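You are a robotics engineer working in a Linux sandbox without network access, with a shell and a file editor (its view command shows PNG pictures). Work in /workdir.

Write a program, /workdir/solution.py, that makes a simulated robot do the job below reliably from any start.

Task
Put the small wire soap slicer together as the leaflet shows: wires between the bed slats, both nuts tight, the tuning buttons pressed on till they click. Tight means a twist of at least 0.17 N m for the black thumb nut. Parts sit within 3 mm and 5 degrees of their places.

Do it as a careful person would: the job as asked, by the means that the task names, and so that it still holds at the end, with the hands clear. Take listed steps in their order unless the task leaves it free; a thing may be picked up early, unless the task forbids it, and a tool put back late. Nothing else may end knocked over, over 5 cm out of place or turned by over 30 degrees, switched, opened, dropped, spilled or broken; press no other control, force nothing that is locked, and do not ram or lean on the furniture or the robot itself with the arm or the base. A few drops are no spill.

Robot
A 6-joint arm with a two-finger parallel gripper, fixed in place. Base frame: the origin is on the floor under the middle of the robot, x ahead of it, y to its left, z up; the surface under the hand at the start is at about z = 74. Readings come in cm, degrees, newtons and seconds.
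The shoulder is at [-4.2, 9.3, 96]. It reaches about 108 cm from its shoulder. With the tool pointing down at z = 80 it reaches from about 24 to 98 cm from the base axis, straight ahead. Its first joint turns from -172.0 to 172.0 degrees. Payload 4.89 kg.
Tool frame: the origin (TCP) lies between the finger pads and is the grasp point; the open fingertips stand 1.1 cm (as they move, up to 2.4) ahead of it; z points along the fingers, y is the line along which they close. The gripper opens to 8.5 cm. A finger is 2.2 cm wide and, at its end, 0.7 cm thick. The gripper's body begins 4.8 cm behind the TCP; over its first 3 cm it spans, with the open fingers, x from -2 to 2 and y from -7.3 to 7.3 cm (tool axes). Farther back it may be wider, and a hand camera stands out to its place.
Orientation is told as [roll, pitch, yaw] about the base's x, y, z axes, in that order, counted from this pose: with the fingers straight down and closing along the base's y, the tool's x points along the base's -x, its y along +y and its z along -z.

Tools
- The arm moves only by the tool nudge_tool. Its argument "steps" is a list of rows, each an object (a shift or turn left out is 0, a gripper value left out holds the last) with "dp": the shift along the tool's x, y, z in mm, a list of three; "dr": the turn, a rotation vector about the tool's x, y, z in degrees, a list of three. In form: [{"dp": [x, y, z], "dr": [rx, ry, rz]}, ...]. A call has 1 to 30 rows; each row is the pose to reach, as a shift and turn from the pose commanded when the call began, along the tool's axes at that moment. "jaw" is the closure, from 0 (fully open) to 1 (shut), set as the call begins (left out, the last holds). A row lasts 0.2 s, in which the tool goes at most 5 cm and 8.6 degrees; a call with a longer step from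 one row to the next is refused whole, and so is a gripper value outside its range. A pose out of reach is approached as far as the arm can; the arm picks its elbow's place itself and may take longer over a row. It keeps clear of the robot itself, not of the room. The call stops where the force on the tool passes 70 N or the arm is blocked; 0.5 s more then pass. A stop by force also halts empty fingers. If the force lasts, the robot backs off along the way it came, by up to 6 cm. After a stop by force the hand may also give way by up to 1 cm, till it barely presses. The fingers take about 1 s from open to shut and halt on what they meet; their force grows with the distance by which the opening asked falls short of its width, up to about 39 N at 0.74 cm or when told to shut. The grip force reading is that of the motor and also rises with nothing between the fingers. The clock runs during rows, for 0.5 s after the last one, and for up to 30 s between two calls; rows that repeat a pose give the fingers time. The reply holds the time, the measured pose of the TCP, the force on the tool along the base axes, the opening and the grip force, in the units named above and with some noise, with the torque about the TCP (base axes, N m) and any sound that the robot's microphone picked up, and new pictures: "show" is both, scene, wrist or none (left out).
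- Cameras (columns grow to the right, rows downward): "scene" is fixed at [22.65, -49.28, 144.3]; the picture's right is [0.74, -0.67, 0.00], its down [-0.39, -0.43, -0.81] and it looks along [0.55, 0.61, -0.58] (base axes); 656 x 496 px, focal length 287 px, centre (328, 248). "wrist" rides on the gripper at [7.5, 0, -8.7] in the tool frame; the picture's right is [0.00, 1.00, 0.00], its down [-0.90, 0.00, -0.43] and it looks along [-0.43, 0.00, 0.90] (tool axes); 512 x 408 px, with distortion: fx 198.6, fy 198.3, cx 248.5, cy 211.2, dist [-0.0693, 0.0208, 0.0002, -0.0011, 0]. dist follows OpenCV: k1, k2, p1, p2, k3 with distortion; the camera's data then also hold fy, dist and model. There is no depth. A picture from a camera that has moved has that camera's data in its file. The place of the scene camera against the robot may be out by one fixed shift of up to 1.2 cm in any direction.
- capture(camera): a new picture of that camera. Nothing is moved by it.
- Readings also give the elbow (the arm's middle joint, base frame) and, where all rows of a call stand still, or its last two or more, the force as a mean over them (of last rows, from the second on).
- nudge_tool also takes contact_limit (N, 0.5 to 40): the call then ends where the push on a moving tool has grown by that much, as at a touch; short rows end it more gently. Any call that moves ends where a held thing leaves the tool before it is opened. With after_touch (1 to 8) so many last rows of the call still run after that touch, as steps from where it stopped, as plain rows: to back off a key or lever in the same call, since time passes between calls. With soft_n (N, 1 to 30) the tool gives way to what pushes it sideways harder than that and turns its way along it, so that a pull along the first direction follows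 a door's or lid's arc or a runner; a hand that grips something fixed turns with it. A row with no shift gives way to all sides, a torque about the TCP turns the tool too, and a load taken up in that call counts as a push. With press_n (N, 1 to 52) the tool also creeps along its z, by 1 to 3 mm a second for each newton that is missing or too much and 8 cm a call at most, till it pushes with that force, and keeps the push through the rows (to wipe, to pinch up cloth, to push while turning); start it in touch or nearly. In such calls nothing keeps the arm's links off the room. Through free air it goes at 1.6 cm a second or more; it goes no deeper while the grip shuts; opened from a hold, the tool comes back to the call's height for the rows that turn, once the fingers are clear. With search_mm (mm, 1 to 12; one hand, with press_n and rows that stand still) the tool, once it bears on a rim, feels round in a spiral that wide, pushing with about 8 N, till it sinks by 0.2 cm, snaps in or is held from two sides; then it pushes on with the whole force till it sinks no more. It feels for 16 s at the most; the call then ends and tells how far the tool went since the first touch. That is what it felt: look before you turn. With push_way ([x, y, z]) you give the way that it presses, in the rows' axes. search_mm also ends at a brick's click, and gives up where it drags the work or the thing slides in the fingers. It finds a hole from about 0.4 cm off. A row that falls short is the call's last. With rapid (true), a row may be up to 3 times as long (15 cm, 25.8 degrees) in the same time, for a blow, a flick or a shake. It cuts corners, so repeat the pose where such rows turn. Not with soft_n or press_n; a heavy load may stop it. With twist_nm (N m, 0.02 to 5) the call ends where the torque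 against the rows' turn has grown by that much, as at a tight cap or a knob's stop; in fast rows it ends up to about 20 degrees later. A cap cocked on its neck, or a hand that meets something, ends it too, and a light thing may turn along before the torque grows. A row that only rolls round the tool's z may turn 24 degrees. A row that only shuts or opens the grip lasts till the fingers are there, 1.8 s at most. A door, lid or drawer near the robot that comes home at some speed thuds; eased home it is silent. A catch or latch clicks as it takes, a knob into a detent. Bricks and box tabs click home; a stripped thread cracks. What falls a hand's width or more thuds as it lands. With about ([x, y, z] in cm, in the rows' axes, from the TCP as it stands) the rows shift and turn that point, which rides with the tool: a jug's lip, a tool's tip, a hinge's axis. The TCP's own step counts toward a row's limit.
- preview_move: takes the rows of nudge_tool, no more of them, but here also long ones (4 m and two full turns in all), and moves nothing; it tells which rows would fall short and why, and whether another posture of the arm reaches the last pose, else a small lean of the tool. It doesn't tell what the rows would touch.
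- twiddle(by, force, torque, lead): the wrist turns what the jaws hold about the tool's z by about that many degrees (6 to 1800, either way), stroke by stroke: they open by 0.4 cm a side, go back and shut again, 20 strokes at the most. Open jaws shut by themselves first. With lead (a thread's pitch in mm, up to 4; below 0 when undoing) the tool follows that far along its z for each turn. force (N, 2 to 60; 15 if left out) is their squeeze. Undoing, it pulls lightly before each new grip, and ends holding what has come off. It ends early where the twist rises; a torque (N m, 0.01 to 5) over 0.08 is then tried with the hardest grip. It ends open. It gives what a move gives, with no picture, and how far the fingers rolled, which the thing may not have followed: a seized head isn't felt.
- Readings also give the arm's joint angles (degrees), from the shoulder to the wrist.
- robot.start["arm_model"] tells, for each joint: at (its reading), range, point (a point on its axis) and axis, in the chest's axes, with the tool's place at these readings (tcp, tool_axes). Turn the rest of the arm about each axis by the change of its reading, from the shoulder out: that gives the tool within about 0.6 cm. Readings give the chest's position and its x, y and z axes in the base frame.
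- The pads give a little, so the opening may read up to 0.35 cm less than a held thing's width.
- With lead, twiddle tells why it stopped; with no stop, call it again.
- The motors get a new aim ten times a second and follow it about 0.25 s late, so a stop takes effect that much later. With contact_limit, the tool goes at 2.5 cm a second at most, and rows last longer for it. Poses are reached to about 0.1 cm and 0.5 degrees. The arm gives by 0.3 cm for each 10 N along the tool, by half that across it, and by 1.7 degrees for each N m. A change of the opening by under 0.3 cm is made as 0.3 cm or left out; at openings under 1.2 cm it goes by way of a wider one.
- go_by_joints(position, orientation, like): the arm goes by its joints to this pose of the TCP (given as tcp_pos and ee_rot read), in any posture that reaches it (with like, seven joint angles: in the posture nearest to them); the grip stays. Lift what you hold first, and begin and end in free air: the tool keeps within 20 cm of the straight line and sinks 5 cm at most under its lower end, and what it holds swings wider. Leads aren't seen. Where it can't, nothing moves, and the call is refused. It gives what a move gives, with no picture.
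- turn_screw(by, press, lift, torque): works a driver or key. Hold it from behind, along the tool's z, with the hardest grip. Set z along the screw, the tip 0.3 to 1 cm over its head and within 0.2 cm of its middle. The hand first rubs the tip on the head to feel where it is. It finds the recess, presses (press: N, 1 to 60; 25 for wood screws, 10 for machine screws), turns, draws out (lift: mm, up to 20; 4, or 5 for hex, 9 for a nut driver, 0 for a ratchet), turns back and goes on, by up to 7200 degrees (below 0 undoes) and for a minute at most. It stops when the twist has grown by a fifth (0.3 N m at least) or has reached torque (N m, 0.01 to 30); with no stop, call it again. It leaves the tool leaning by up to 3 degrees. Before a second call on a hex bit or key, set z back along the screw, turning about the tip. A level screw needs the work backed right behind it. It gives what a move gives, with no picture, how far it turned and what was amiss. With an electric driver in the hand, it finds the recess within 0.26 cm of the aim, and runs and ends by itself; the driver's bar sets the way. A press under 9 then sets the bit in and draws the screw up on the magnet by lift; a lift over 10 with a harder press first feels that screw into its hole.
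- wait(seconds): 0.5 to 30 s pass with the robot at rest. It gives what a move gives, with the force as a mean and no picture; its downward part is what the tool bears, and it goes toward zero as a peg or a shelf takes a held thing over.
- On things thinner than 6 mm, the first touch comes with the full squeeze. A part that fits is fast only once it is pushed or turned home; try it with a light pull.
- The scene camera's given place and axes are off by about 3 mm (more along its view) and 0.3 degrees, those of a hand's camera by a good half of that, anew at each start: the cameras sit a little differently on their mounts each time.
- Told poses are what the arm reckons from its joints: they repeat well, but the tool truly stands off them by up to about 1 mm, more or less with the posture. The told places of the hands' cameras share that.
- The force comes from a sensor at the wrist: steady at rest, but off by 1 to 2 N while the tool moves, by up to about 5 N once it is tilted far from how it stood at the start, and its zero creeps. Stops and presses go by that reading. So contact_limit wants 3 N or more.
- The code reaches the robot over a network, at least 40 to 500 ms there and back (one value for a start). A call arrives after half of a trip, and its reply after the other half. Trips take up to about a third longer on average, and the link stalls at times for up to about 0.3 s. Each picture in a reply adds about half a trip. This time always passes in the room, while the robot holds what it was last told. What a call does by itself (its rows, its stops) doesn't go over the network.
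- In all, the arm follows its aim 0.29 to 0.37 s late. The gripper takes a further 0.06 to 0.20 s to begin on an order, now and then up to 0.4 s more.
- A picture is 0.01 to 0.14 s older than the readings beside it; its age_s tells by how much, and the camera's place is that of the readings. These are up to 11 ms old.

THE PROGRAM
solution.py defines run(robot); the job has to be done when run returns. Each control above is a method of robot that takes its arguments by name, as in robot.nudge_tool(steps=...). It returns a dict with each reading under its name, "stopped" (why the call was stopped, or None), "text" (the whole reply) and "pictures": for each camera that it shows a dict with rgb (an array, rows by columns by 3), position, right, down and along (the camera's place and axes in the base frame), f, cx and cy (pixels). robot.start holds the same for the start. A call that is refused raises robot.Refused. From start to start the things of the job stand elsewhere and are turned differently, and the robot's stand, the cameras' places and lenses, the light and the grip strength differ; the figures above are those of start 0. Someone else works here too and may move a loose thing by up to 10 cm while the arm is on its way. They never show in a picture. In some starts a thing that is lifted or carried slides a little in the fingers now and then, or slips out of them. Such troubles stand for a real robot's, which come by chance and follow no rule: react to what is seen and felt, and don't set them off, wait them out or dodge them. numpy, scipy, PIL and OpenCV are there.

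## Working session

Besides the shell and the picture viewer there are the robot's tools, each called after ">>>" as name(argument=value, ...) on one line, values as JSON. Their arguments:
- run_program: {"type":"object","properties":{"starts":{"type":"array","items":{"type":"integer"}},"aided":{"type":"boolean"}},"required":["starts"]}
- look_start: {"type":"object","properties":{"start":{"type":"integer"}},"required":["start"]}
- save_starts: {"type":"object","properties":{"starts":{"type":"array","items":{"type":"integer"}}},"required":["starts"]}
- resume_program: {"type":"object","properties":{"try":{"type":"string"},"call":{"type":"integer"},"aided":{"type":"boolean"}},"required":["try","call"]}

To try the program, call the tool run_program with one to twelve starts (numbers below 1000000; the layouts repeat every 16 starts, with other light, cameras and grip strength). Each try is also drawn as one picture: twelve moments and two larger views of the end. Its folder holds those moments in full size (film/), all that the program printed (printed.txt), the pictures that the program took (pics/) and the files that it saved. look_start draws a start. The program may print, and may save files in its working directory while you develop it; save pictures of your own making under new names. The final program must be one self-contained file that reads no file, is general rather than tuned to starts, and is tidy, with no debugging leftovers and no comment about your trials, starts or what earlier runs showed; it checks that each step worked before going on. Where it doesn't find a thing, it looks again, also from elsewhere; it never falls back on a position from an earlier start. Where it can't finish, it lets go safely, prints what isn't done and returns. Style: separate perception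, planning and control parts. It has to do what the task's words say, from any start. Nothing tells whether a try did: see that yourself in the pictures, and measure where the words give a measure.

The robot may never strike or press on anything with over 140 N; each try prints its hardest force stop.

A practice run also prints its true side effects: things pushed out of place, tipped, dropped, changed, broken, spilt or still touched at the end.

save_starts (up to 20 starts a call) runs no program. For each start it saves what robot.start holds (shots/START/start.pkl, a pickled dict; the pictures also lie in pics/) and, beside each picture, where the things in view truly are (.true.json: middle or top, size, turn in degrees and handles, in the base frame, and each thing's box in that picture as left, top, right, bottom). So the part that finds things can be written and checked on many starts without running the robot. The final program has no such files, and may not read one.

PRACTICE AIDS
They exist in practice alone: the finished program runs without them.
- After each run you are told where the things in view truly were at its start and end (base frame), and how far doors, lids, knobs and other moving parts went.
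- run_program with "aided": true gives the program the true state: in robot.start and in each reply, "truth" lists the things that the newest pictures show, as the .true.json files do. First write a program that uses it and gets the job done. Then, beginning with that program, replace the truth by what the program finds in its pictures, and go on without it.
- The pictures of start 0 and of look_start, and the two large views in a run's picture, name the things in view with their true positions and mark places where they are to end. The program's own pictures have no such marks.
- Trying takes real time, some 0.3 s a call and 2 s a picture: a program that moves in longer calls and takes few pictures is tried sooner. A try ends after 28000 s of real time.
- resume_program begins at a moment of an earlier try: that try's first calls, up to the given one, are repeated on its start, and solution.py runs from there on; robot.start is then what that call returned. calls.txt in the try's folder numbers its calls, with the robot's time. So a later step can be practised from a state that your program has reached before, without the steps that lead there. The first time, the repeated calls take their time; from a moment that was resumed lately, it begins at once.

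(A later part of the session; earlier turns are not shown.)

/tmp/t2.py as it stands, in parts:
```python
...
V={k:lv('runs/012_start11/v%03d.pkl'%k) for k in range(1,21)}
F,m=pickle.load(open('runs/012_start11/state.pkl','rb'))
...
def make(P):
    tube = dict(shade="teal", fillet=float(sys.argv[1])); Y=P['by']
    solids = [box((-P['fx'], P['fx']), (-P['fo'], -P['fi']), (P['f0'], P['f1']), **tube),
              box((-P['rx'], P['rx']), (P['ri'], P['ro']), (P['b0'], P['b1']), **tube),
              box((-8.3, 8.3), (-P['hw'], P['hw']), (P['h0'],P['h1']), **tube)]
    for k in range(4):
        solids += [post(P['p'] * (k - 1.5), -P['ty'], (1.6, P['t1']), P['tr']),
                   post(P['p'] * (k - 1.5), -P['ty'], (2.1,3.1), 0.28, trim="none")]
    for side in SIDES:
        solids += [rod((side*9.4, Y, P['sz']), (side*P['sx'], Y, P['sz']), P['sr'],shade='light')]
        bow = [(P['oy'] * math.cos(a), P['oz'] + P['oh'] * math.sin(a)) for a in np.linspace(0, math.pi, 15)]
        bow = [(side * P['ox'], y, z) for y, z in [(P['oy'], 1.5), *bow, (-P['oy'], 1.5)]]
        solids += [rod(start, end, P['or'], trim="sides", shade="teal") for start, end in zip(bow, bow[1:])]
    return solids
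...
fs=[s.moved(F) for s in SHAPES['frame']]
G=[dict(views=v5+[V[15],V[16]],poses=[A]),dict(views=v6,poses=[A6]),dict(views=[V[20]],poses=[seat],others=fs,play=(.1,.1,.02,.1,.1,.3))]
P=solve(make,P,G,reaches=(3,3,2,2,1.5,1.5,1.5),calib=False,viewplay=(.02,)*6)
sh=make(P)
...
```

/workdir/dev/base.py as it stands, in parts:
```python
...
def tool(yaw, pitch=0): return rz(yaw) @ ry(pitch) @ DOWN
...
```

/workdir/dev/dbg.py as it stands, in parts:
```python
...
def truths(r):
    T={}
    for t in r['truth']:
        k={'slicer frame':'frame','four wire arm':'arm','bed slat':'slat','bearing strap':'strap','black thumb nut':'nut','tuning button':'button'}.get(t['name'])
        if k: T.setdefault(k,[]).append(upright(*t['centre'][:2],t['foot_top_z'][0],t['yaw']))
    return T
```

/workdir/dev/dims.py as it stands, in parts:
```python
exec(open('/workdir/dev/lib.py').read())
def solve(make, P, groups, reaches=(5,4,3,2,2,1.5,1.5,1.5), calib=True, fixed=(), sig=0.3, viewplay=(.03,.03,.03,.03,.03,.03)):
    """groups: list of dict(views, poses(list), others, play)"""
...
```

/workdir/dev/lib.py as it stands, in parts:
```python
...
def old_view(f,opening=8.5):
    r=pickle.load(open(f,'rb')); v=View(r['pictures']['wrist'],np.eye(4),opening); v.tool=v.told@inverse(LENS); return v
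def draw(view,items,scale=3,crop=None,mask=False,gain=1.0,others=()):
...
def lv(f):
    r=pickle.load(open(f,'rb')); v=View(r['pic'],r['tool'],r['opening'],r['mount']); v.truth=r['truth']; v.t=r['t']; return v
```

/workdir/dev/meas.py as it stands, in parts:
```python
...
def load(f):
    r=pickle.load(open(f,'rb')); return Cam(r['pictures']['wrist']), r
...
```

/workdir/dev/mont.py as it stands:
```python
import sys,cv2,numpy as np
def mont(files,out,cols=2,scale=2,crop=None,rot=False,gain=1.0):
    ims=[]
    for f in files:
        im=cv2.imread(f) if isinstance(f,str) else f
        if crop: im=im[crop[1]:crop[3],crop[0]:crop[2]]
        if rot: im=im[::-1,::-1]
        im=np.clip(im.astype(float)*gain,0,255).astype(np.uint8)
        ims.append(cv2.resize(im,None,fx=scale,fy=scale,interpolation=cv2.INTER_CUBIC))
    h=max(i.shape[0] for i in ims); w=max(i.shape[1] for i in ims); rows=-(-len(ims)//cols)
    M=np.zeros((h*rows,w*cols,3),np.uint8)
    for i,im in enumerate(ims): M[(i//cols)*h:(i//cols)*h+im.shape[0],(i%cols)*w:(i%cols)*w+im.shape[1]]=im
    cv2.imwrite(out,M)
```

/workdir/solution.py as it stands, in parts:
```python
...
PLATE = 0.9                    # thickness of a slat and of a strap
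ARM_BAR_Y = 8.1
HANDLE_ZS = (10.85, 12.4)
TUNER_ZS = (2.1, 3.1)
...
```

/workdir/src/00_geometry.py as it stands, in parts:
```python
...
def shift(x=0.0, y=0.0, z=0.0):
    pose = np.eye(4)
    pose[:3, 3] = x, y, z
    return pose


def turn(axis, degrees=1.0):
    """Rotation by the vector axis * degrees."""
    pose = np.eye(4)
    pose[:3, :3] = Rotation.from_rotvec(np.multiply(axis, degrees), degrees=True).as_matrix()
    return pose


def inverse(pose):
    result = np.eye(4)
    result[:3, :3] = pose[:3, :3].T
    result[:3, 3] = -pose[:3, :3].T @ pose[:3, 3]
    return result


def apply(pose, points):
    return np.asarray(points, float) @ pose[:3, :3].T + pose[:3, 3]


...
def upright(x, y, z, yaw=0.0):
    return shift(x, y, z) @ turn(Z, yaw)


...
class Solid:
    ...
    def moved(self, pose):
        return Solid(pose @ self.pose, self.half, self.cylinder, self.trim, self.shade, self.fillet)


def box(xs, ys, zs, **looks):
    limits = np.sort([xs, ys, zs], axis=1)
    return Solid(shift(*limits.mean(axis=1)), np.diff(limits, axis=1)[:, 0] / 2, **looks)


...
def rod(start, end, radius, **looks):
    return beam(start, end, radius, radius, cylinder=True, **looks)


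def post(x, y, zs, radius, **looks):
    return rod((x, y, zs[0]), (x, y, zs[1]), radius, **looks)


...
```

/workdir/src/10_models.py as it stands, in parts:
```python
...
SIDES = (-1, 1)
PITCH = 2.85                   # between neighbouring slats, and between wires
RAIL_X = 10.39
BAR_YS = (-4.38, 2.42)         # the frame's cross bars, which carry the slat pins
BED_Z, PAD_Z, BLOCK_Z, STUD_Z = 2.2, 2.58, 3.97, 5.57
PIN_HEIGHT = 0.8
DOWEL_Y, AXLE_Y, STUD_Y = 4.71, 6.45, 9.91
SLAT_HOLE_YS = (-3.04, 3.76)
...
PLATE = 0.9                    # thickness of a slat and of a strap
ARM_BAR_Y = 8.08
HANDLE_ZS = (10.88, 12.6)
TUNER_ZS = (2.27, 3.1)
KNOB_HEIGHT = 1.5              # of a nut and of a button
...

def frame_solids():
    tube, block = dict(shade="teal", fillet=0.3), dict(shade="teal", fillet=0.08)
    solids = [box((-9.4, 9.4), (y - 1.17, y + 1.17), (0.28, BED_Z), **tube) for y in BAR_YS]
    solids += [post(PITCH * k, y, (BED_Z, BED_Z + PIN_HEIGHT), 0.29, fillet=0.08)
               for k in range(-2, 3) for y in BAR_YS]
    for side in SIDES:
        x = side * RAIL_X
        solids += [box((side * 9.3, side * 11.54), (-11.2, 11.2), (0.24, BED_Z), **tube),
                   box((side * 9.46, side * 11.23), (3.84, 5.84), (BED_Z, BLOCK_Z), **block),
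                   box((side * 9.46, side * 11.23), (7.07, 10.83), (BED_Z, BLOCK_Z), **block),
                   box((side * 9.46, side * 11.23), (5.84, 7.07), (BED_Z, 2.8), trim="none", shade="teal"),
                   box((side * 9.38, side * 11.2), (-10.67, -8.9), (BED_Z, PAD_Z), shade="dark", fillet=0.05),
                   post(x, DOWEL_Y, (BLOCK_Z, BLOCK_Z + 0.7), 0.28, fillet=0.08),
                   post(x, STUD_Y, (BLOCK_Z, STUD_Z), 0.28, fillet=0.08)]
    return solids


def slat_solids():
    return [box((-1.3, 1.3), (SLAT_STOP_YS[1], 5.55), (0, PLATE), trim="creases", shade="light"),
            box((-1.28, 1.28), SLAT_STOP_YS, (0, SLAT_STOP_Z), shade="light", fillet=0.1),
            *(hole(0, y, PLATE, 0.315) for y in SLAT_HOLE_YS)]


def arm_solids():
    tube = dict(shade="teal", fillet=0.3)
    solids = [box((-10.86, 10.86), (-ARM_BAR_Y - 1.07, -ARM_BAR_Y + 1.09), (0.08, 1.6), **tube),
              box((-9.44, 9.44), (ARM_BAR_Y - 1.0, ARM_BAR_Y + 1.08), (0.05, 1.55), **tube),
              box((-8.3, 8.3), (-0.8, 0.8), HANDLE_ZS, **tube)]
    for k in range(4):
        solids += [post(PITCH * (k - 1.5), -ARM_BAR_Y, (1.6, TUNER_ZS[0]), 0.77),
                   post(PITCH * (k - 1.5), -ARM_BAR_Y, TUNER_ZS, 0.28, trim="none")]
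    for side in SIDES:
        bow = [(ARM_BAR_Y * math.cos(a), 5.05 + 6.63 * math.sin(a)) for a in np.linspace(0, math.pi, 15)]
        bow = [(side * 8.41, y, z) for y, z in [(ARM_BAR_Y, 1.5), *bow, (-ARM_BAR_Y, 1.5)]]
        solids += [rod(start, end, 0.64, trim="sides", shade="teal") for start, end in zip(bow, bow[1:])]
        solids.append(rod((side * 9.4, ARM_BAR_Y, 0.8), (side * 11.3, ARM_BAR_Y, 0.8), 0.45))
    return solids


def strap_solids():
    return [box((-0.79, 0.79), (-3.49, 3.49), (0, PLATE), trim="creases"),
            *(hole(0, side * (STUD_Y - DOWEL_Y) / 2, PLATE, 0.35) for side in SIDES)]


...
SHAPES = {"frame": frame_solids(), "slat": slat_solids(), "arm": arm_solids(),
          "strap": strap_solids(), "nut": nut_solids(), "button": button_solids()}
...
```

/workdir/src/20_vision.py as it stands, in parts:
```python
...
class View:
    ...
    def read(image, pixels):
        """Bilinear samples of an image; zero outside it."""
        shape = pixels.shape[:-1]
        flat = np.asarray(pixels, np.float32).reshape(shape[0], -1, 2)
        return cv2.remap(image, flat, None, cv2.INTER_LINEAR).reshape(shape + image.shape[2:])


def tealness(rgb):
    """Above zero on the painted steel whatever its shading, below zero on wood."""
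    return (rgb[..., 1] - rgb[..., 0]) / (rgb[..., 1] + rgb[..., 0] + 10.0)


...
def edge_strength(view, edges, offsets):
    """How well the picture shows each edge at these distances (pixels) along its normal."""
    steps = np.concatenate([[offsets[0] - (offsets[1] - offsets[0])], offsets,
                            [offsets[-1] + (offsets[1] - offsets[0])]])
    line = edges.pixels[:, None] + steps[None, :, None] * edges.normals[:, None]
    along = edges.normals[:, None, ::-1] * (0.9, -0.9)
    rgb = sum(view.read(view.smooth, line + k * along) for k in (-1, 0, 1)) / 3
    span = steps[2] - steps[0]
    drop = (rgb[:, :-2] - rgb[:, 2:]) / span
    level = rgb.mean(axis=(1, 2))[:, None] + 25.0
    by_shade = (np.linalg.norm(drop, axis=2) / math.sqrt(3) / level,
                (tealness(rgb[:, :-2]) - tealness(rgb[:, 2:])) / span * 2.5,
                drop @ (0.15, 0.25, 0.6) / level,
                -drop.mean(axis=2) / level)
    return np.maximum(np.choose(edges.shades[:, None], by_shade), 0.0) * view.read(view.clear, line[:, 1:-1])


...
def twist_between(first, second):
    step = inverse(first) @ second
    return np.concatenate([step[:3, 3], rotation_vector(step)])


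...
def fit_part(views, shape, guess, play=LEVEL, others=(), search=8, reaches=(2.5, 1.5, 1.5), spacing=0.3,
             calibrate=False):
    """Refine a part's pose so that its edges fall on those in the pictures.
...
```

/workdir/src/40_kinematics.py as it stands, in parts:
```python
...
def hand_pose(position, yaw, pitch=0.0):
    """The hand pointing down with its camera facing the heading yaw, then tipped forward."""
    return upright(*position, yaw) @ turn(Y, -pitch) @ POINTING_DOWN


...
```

View /workdir/pics/a.png

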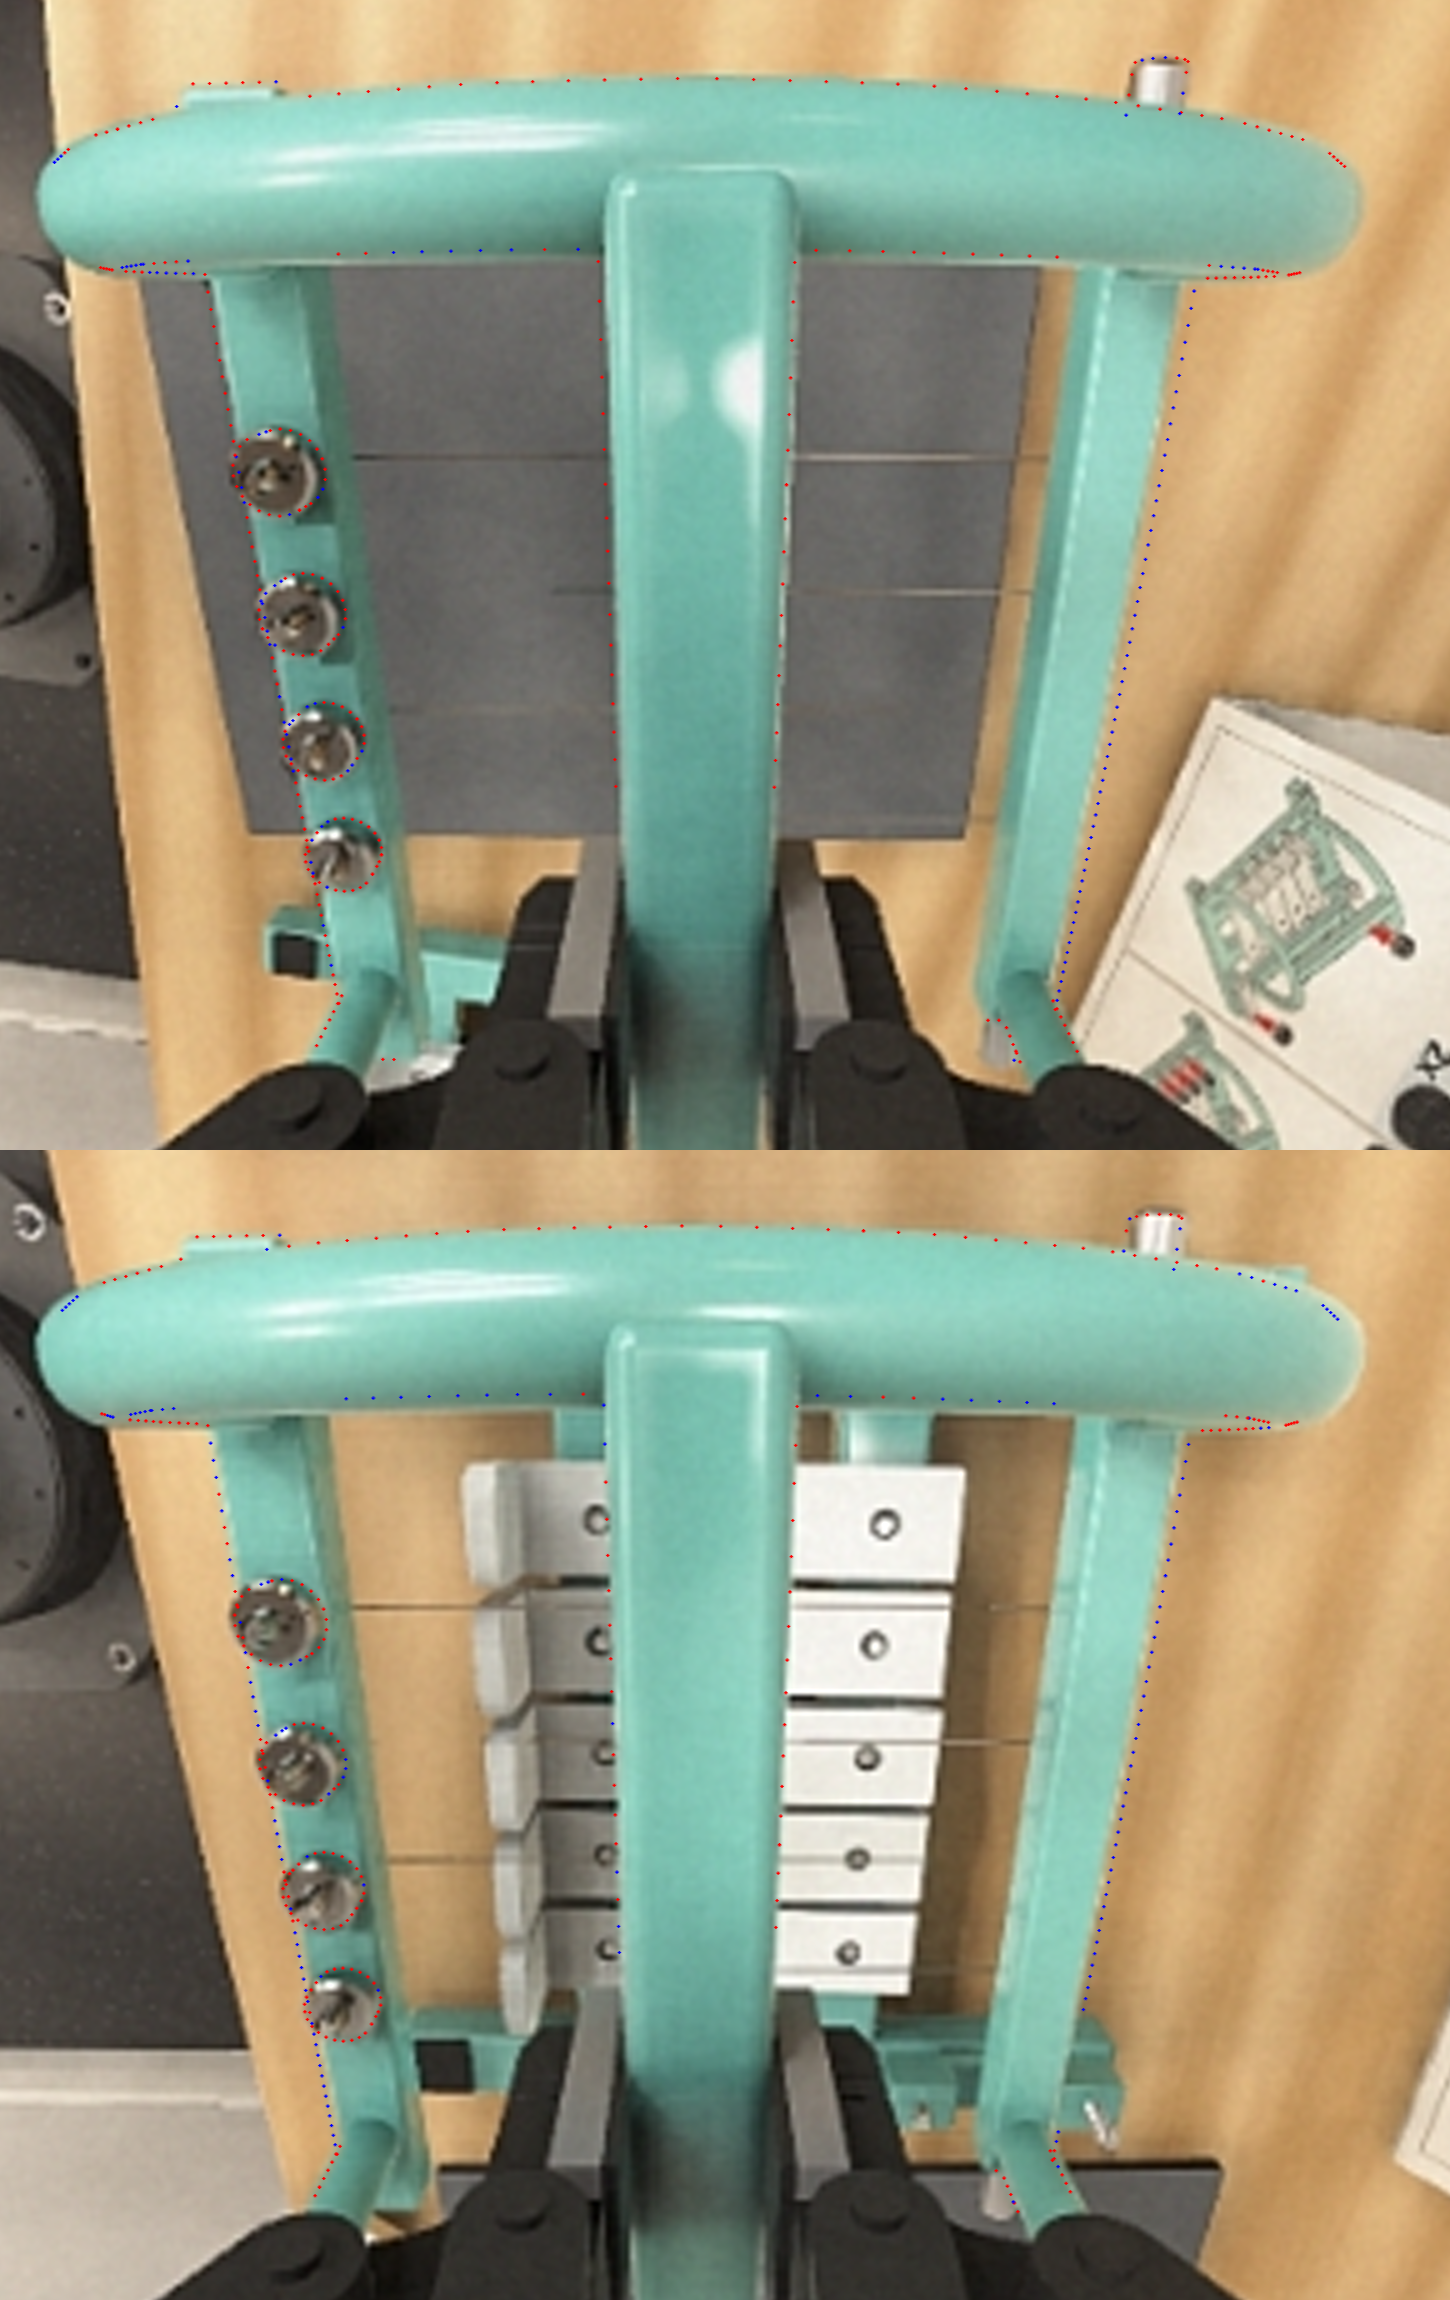

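```bash
cd /workdir && python - <<'E'
s=open('src/20_vision.py').read()
s=s.replace("(tealness(rgb[:, :-2]) - tealness(rgb[:, 2:])) / span * 2.5,","(drop[..., 1] - drop[..., 0]) * 1.3 / level,")
open('src/20_vision.py','w').write(s)
s=open('/tmp/t2.py').read()
s=s.replace("G=[dict(","""sl=[s.moved(F@shift((k-2)*PITCH,-1.34,2.2)) for k in range(5) for s in SHAPES['slat']]
GG=hand_pose((0,0,12.4),0)
G=[dict(""").replace("play=(.1,.1,.02,.1,.1,.3))]","play=(.1,.1,.02,.1,.1,.3))]+[dict(views=[V[k]],poses=[V[k].tool@inverse(GG)@shift(.06,0,-.02)],others=fs if k>17 else [],play=(.1,.1,.05,.3,.3,.3)) for k in (17,18,19)]")
s=s.replace("fi=7.1","fi=7.2").replace("ri=7.1","ri=7.2").replace("P['sr'],shade='light')","P['sr'])").replace("reaches=(3,3,2,2,1.5,1.5,1.5)","reaches=(3,2,2,1.5,1.5,1.5),fixed=('sr',),sig=.15").replace("sr=.5","sr=.47")
s+="\nfor g in G[3:]: print(twist_between(g['views'][0].tool@inverse(GG),g['poses'][0]))\n"
open('/tmp/t2.py','w').write(s)
E
python /tmp/t2.py 0.2 | tail -18
```

```text
support 0.866 rms 0.373 n 8787
by=8.256(22)  fx=10.797(15)  rx=9.449(25)  fo=9.019(10)  fi=7.166(15)  f0=0.067(18)  f1=1.593(18)  ri=7.318(38)  ro=8.850(16)  b0=0.078(31)  b1=1.629(30)  hw=0.771(5)  h0=10.871(21)  h1=12.416(39)  p=2.858(5)  ty=8.084(9)  t1=2.216(23)  tr=0.775(7)  sz=0.754(37)  sx=11.213(20)  oy=8.109(8)  oz=4.980(31)  oh=6.667(34)  ox=8.397(5)  or=0.671(3)
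  mount [ 0.01   0.101  0.229 -0.076 -0.137 -0.068] swell 0.00 ['[37.636 67.703 74.804 | yaw -36.70 lean 0.02]']
  mount [ 0.06  -0.047 -0.078  0.095 -0.037 -0.013] swell -0.00 ['[32.947 74.615 74.842 | yaw -34.23 lean 0.01]']
  mount [ 0.01   0.101  0.229 -0.076 -0.137 -0.068] swell 0.00 ['[54.451 42.935 76.585 | yaw -46.35 lean 0.03]']
  mount [ 0.01   0.101  0.229 -0.076 -0.137 -0.068] swell -0.03 ['[37.499 67.513 86.816 | yaw -36.41 lean 0.30]']
  mount [ 0.01   0.101  0.229 -0.076 -0.137 -0.068] swell -0.05 ['[54.236 42.833 80.754 | yaw -45.89 lean 0.66]']
  mount [ 0.01   0.101  0.229 -0.076 -0.137 -0.068] swell -0.06 ['[54.214 42.858 77.792 | yaw -46.54 lean 0.76]']
[-0.013 -0.067  0.003  0.003  0.033 -0.1  ]
[-0.068 -0.03  -0.005 -0.105  0.234  0.026] 0.898688087599329
[-0.026  0.026  0.008  0.029  0.154  0.051] 0.8711590299807698
[-0.03  -0.002  0.02   0.013  0.214 -0.01 ] 0.9233577063998654
[-0.01  -0.06   0.03   0.153  0.006 -0.023] 0.8856523559887551
[-0.005  0.004  0.011  0.115 -0.03  -0.04 ] 0.8367752220550716
[ 0.029  0.035  0.021  0.066 -0.203 -0.076] 0.8229137468632194
[ 0.053 -0.043 -0.144  0.015  0.086 -0.113]
[ 0.085 -0.061 -0.127  0.035  0.04  -0.192]
[ 0.09  -0.022 -0.149  0.199 -0.029 -0.14 ]
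```

```bash
cd /workdir && python - <<'E'
m=open('src/10_models.py').read()
a=m.index('def arm_solids'); b=m.index('def strap_solids')
m=m[:a]+'''def arm_solids():
    tube = dict(shade="teal", fillet=0.2)
    solids = [box((-10.8, 10.8), (-ARM_BAR_Y - 0.92, -ARM_BAR_Y + 0.92), (0.05, 1.6), **tube),
              box((-9.42, 9.42), (ARM_BAR_Y - 0.78, ARM_BAR_Y + 0.78), (0.05, 1.6), **tube),
              box((-8.3, 8.3), (-0.78, 0.78), HANDLE_ZS, **tube)]
    for k in range(4):
        solids += [post(PITCH * (k - 1.5), -ARM_BAR_Y, (1.6, TUNER_ZS[0]), 0.775),
                   post(PITCH * (k - 1.5), -ARM_BAR_Y, TUNER_ZS, 0.28, trim="none")]
    for side in SIDES:
        bow = [(ARM_BAR_Y * math.cos(a), 5.0 + 6.65 * math.sin(a)) for a in np.linspace(0, math.pi, 15)]
        bow = [(side * 8.4, y, z) for y, z in [(ARM_BAR_Y, 1.5), *bow, (-ARM_BAR_Y, 1.5)]]
        solids += [rod(start, end, 0.67, trim="sides", shade="teal") for start, end in zip(bow, bow[1:])]
        solids.append(rod((side * 9.4, ARM_BAR_Y, 0.8), (side * 11.25, ARM_BAR_Y, 0.8), 0.47))
    return solids


'''+m[b:]
m=m.replace("ARM_BAR_Y = 8.08","ARM_BAR_Y = 8.1").replace("HANDLE_ZS = (10.88, 12.6)","HANDLE_ZS = (10.85, 12.4)").replace("TUNER_ZS = (2.27, 3.1)","TUNER_ZS = (2.2, 3.1)")
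open('src/10_models.py','w').write(m)
E
cat > /tmp/t4.py <<'E'
exec(open('/workdir/dev/dims.py').read())
V={k:lv('runs/012_start11/v%03d.pkl'%k) for k in range(1,21)}
F,m=pickle.load(open('runs/012_start11/state.pkl','rb'))
def make(P):
    tube, block = dict(shade="teal", fillet=0.25), dict(shade="teal", fillet=0.08)
    solids = [box((-9.4, 9.4), (y - P['bw'], y + P['bw']), (P['b0'], P['bed']), **tube) for y in (P['y0'],P['y1'])]
    solids += [post(P['p'] * k, y, (2.2, P['ph']), P['pr'], fillet=0.08) for k in range(-2, 3) for y in (P['py0'],P['py1'])]
    for side in SIDES:
        x = side * P['x']
        solids += [box((side * P['ri'], side * P['ro']), (-P['ry'], P['ry']), (P['r0'], P['r1']), **tube),
                   box((side * P['ki'], side * P['ko']), (P['k0'], P['k1']), (2.2, P['kz']), **block),
                   box((side * P['ki'], side * P['ko']), (P['k2'], P['k3']), (2.2, P['kz']), **block),
                   box((side * 9.46, side * 11.23), (5.84, 7.07), (BED_Z, 2.8), trim="none", shade="teal"),
                   box((side * P['ai'], side * P['ao']), (P['a0'], P['a1']), (2.2, P['az']), shade="dark", fillet=0.05),
                   post(x, P['dy'], (BLOCK_Z, P['dz']), P['dr'], fillet=0.08),
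                   post(x, P['sy'], (BLOCK_Z, P['sz']), P['sr'], fillet=0.08)]
    return solids
P=dict(bw=1.1,b0=.1,bed=2.2,y0=-4.38,y1=2.42,p=2.85,ph=3.0,pr=.29,py0=-4.38,py1=2.42,x=10.39,ri=9.3,ro=11.5,ry=11.2,r0=.1,r1=2.2,ki=9.46,ko=11.23,k0=3.84,k1=5.84,k2=7.07,k3=10.83,kz=3.97,ai=9.38,ao=11.2,a0=-10.67,a1=-8.9,az=2.58,dy=4.71,dz=4.67,dr=.28,sy=9.91,sz=5.57,sr=.28)
v5=[old_view(f) for f in sorted(glob.glob('runs/005_start11/f_*.pkl'))]+[V[k] for k in (1,2,3,4)]
for v in v5: v.mount=m
c6=[old_view('runs/006_start21/c%d.pkl'%n,0) for n in range(9)]
F6=fit_part(c6,SHAPES['frame'],upright(55.32,52.4,74,-38.47),calibrate=True,reaches=(4,2.5,1.5,1.5)).pose
G=[dict(views=v5,poses=[F]),dict(views=c6,poses=[F6])]
P=solve(make,P,G,reaches=(2.5,2,1.5,1.5,1.5),viewplay=(.02,)*6,sig=.1)
r=pickle.load(open('runs/006_start21/A0.pkl','rb')); print([(t['name'],t['size']) for t in r['truth']])
sh=make(P)
mont([draw(v5[k],[(sh,G[0]['poses'][0])],2) for k in (0,1,7,9)],'pics/a.png',2,1)
E
python /tmp/t4.py
```

```text
support 0.902 rms 0.284 n 9866
bw=1.106(5)  b0=0.312(16)  bed=2.260(14)  y0=-4.396(8)  y1=2.405(8)  p=2.861(3)  ph=2.890(19)  pr=0.309(5)  py0=-4.392(9)  py1=2.409(9)  x=10.418(10)  ri=9.321(10)  ro=11.499(9)  ry=11.193(11)  r0=0.330(15)  r1=2.237(14)  ki=9.425(14)  ko=11.210(11)  k0=3.809(18)  k1=5.826(22)  k2=6.999(37)  k3=10.817(15)  kz=4.006(17)  ai=9.346(15)  ao=11.191(17)  a0=-10.676(14)  a1=-8.939(15)  az=2.596(22)  dy=4.718(12)  dz=4.602(34)  dr=0.289(7)  sy=9.884(15)  sz=5.580(27)  sr=0.258(8)
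  mount [-0.007  0.09   0.196 -0.152 -0.104 -0.122] swell -0.04 ['[55.685 44.097 74.015 | yaw -46.18 lean 0.02]']
  mount [ 0.061 -0.095 -0.102 -0.013 -0.03  -0.022] swell 0.03 ['[55.323 52.416 73.999 | yaw -38.48 lean 0.03]']
[('slicer frame', [23.0, 22.4, 5.6]), ('four wire arm', [22.6, 18.0, 12.4]), ('bed slat', [2.6, 11.1, 3.8]), ('bed slat', [2.6, 11.1, 3.8]), ('bed slat', [2.6, 11.1, 3.8]), ('bed slat', [2.6, 11.1, 3.8]), ('bed slat', [2.6, 11.1, 3.8]), ('bearing strap', [1.6, 7.0, 0.9]), ('bearing strap', [1.6, 7.0, 0.9]), ('tuning button', [1.8, 1.8, 1.5]), ('tuning button', [1.8, 1.8, 1.5]), ('tuning button', [1.8, 1.8, 1.5]), ('tuning button', [1.8, 1.8, 1.5]), ('black thumb nut', [2.5, 2.5, 1.5]), ('black thumb nut', [2.5, 2.5, 1.5]), ('slicer arm board', [24.0, 28.0, 0.8])]
```

View /workdir/pics/a.png

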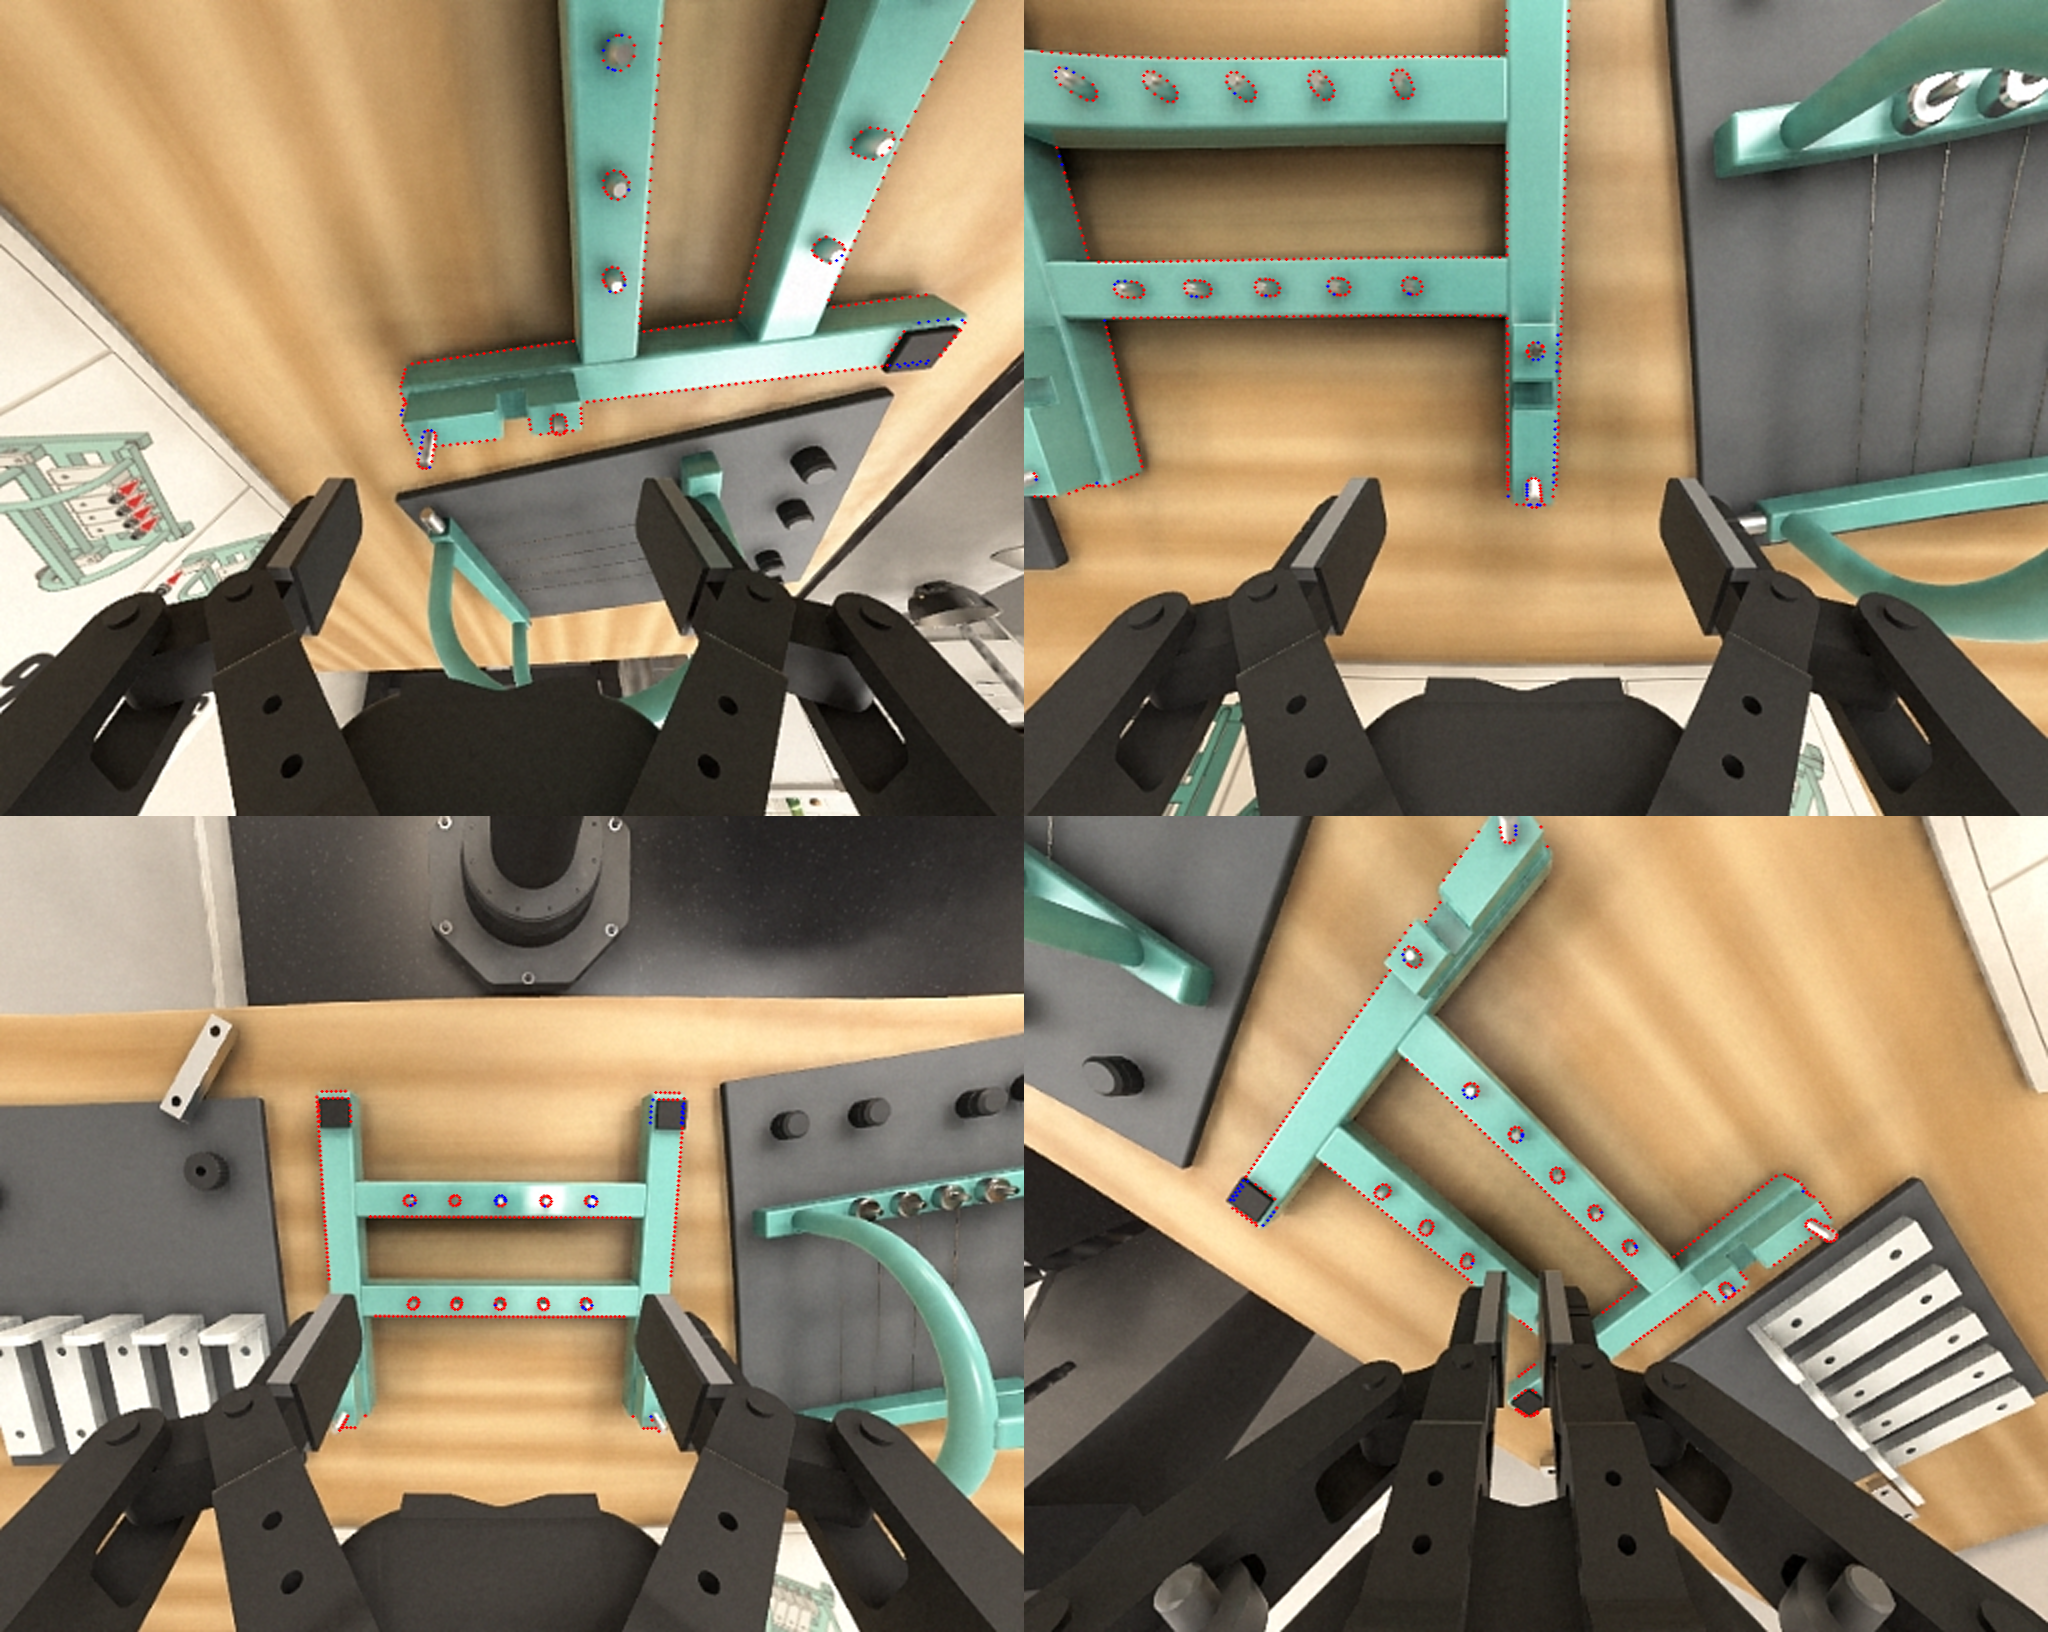

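```bash
cd /workdir && python - <<'E'
m=open('src/10_models.py').read()
a=m.index('def frame_solids'); b=m.index('def slat_solids')
m=m[:a]+'''def frame_solids():
    tube, block = dict(shade="teal", fillet=0.25), dict(shade="teal", fillet=0.08)
    solids = [box((-9.4, 9.4), (y - 1.1, y + 1.1), (0.3, BED_Z + 0.04), **tube) for y in BAR_YS]
    solids += [post(PITCH * k, y, (BED_Z, BED_Z + 0.7), 0.3, fillet=0.08) for k in range(-2, 3) for y in BAR_YS]
    for side in SIDES:
        x, xs = side * RAIL_X, (side * 9.43, side * 11.21)
        solids += [box((side * 9.31, side * 11.5), (-11.2, 11.2), (0.3, BED_Z + 0.03), **tube),
                   box(xs, (3.8, AXLE_Y - 0.58), (BED_Z, BLOCK_Z), **block),
                   box(xs, (AXLE_Y + 0.58, 10.8), (BED_Z, BLOCK_Z), **block),
                   box(xs, (AXLE_Y - 0.58, AXLE_Y + 0.58), (BED_Z, 2.8), trim="none", shade="teal"),
                   box((side * 9.36, side * 11.2), (-10.68, -8.92), (BED_Z, PAD_Z), shade="dark", fillet=0.05),
                   post(x, DOWEL_Y, (BLOCK_Z, BLOCK_Z + 0.62), 0.29, fillet=0.08),
                   post(x, STUD_Y, (BLOCK_Z, STUD_Z), 0.27, fillet=0.08)]
    return solids


'''+m[b:]
m=m.replace("PITCH = 2.85 ","PITCH = 2.86 ").replace("RAIL_X = 10.39","RAIL_X = 10.4").replace("(-4.38, 2.42)  ","(-4.4, 2.4)    ").replace("2.2, 2.58, 3.97, 5.57","2.2, 2.6, 4.0, 5.6").replace("PIN_HEIGHT = 0.8\n","").replace("4.71, 6.45, 9.91","4.7, 6.4, 9.9")
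open('src/10_models.py','w').write(m)
E
cat > dev/layouts.py <<'E'
exec(open('/workdir/dev/lib.py').read())
def truth(n):
    T={}
    for f in ('scene','wrist'):
        j=json.load(open('/workdir/shots/%d/pics/000_%s.true.json'%(n,f)))
        for t in (j if isinstance(j,list) else j['things']): T[(t['name'],tuple(t['centre']))]=t
    return list(T.values())
if __name__=='__main__':
  ims=[]
  for n in range(16):
    im=np.full((330,620,3),255,np.uint8); R=turn(Z,45)
    def px(p): q=apply(R,np.c_[p,np.zeros(len(p))]); return np.c_[(q[:,0]+60)*4.3,(110-q[:,1])*4.3].astype(np.int32)
    for t in sorted(truth(n),key=lambda t:-t['size'][0]*t['size'][1]):
        P=upright(*t['centre'],t['yaw']); s=np.array(t['size'])/2
        c=apply(P,np.array([[-1,-1,0],[1,-1,0],[1,1,0],[-1,1,0]])*s)[:,:2]
        col={'slicer frame':(0,160,0),'four wire arm':(160,160,0),'bearing strap':(0,0,255)}.get(t['name'],(0,0,0))
        cv2.polylines(im,[px(c)],True,col,1,cv2.LINE_AA)
        if t['name'] in('slicer frame','four wire arm','bed slat'): cv2.polylines(im,[px(c[:2])],False,col,3)
        if t['name']=='bearing strap': cv2.putText(im,'%.1f/%d'%(t['foot_top_z'][0]-74,t['tilt']),tuple(px(c)[0]+(5,-8)),0,.4,(255,0,0))
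    a=np.linspace(-.2,1.8,60); cv2.polylines(im,[px(np.c_[6+92*np.cos(a),92*np.sin(a)])],False,(180,180,180))
    cv2.putText(im,str(n),(5,20),0,.7,(0,0,0)); cv2.rectangle(im,(0,0),(619,329),(0,0,0)); ims.append(im)
  mont(ims,'pics/a.png',3,1)
  print({t['name']:t['size'] for n in range(16) for t in truth(n)})
E
python dev/layouts.py
```

```text
{'slicer frame': [23.0, 22.4, 5.6], 'four wire arm': [22.6, 18.0, 12.4], 'bed slat': [2.6, 11.1, 3.8], 'bearing strap': [1.6, 7.0, 0.9], 'tuning button': [1.8, 1.8, 1.5], 'black thumb nut': [2.5, 2.5, 1.5], 'slicer arm board': [24.0, 28.0, 0.8], 'slicer parts board': [24.0, 28.0, 0.8]}
```

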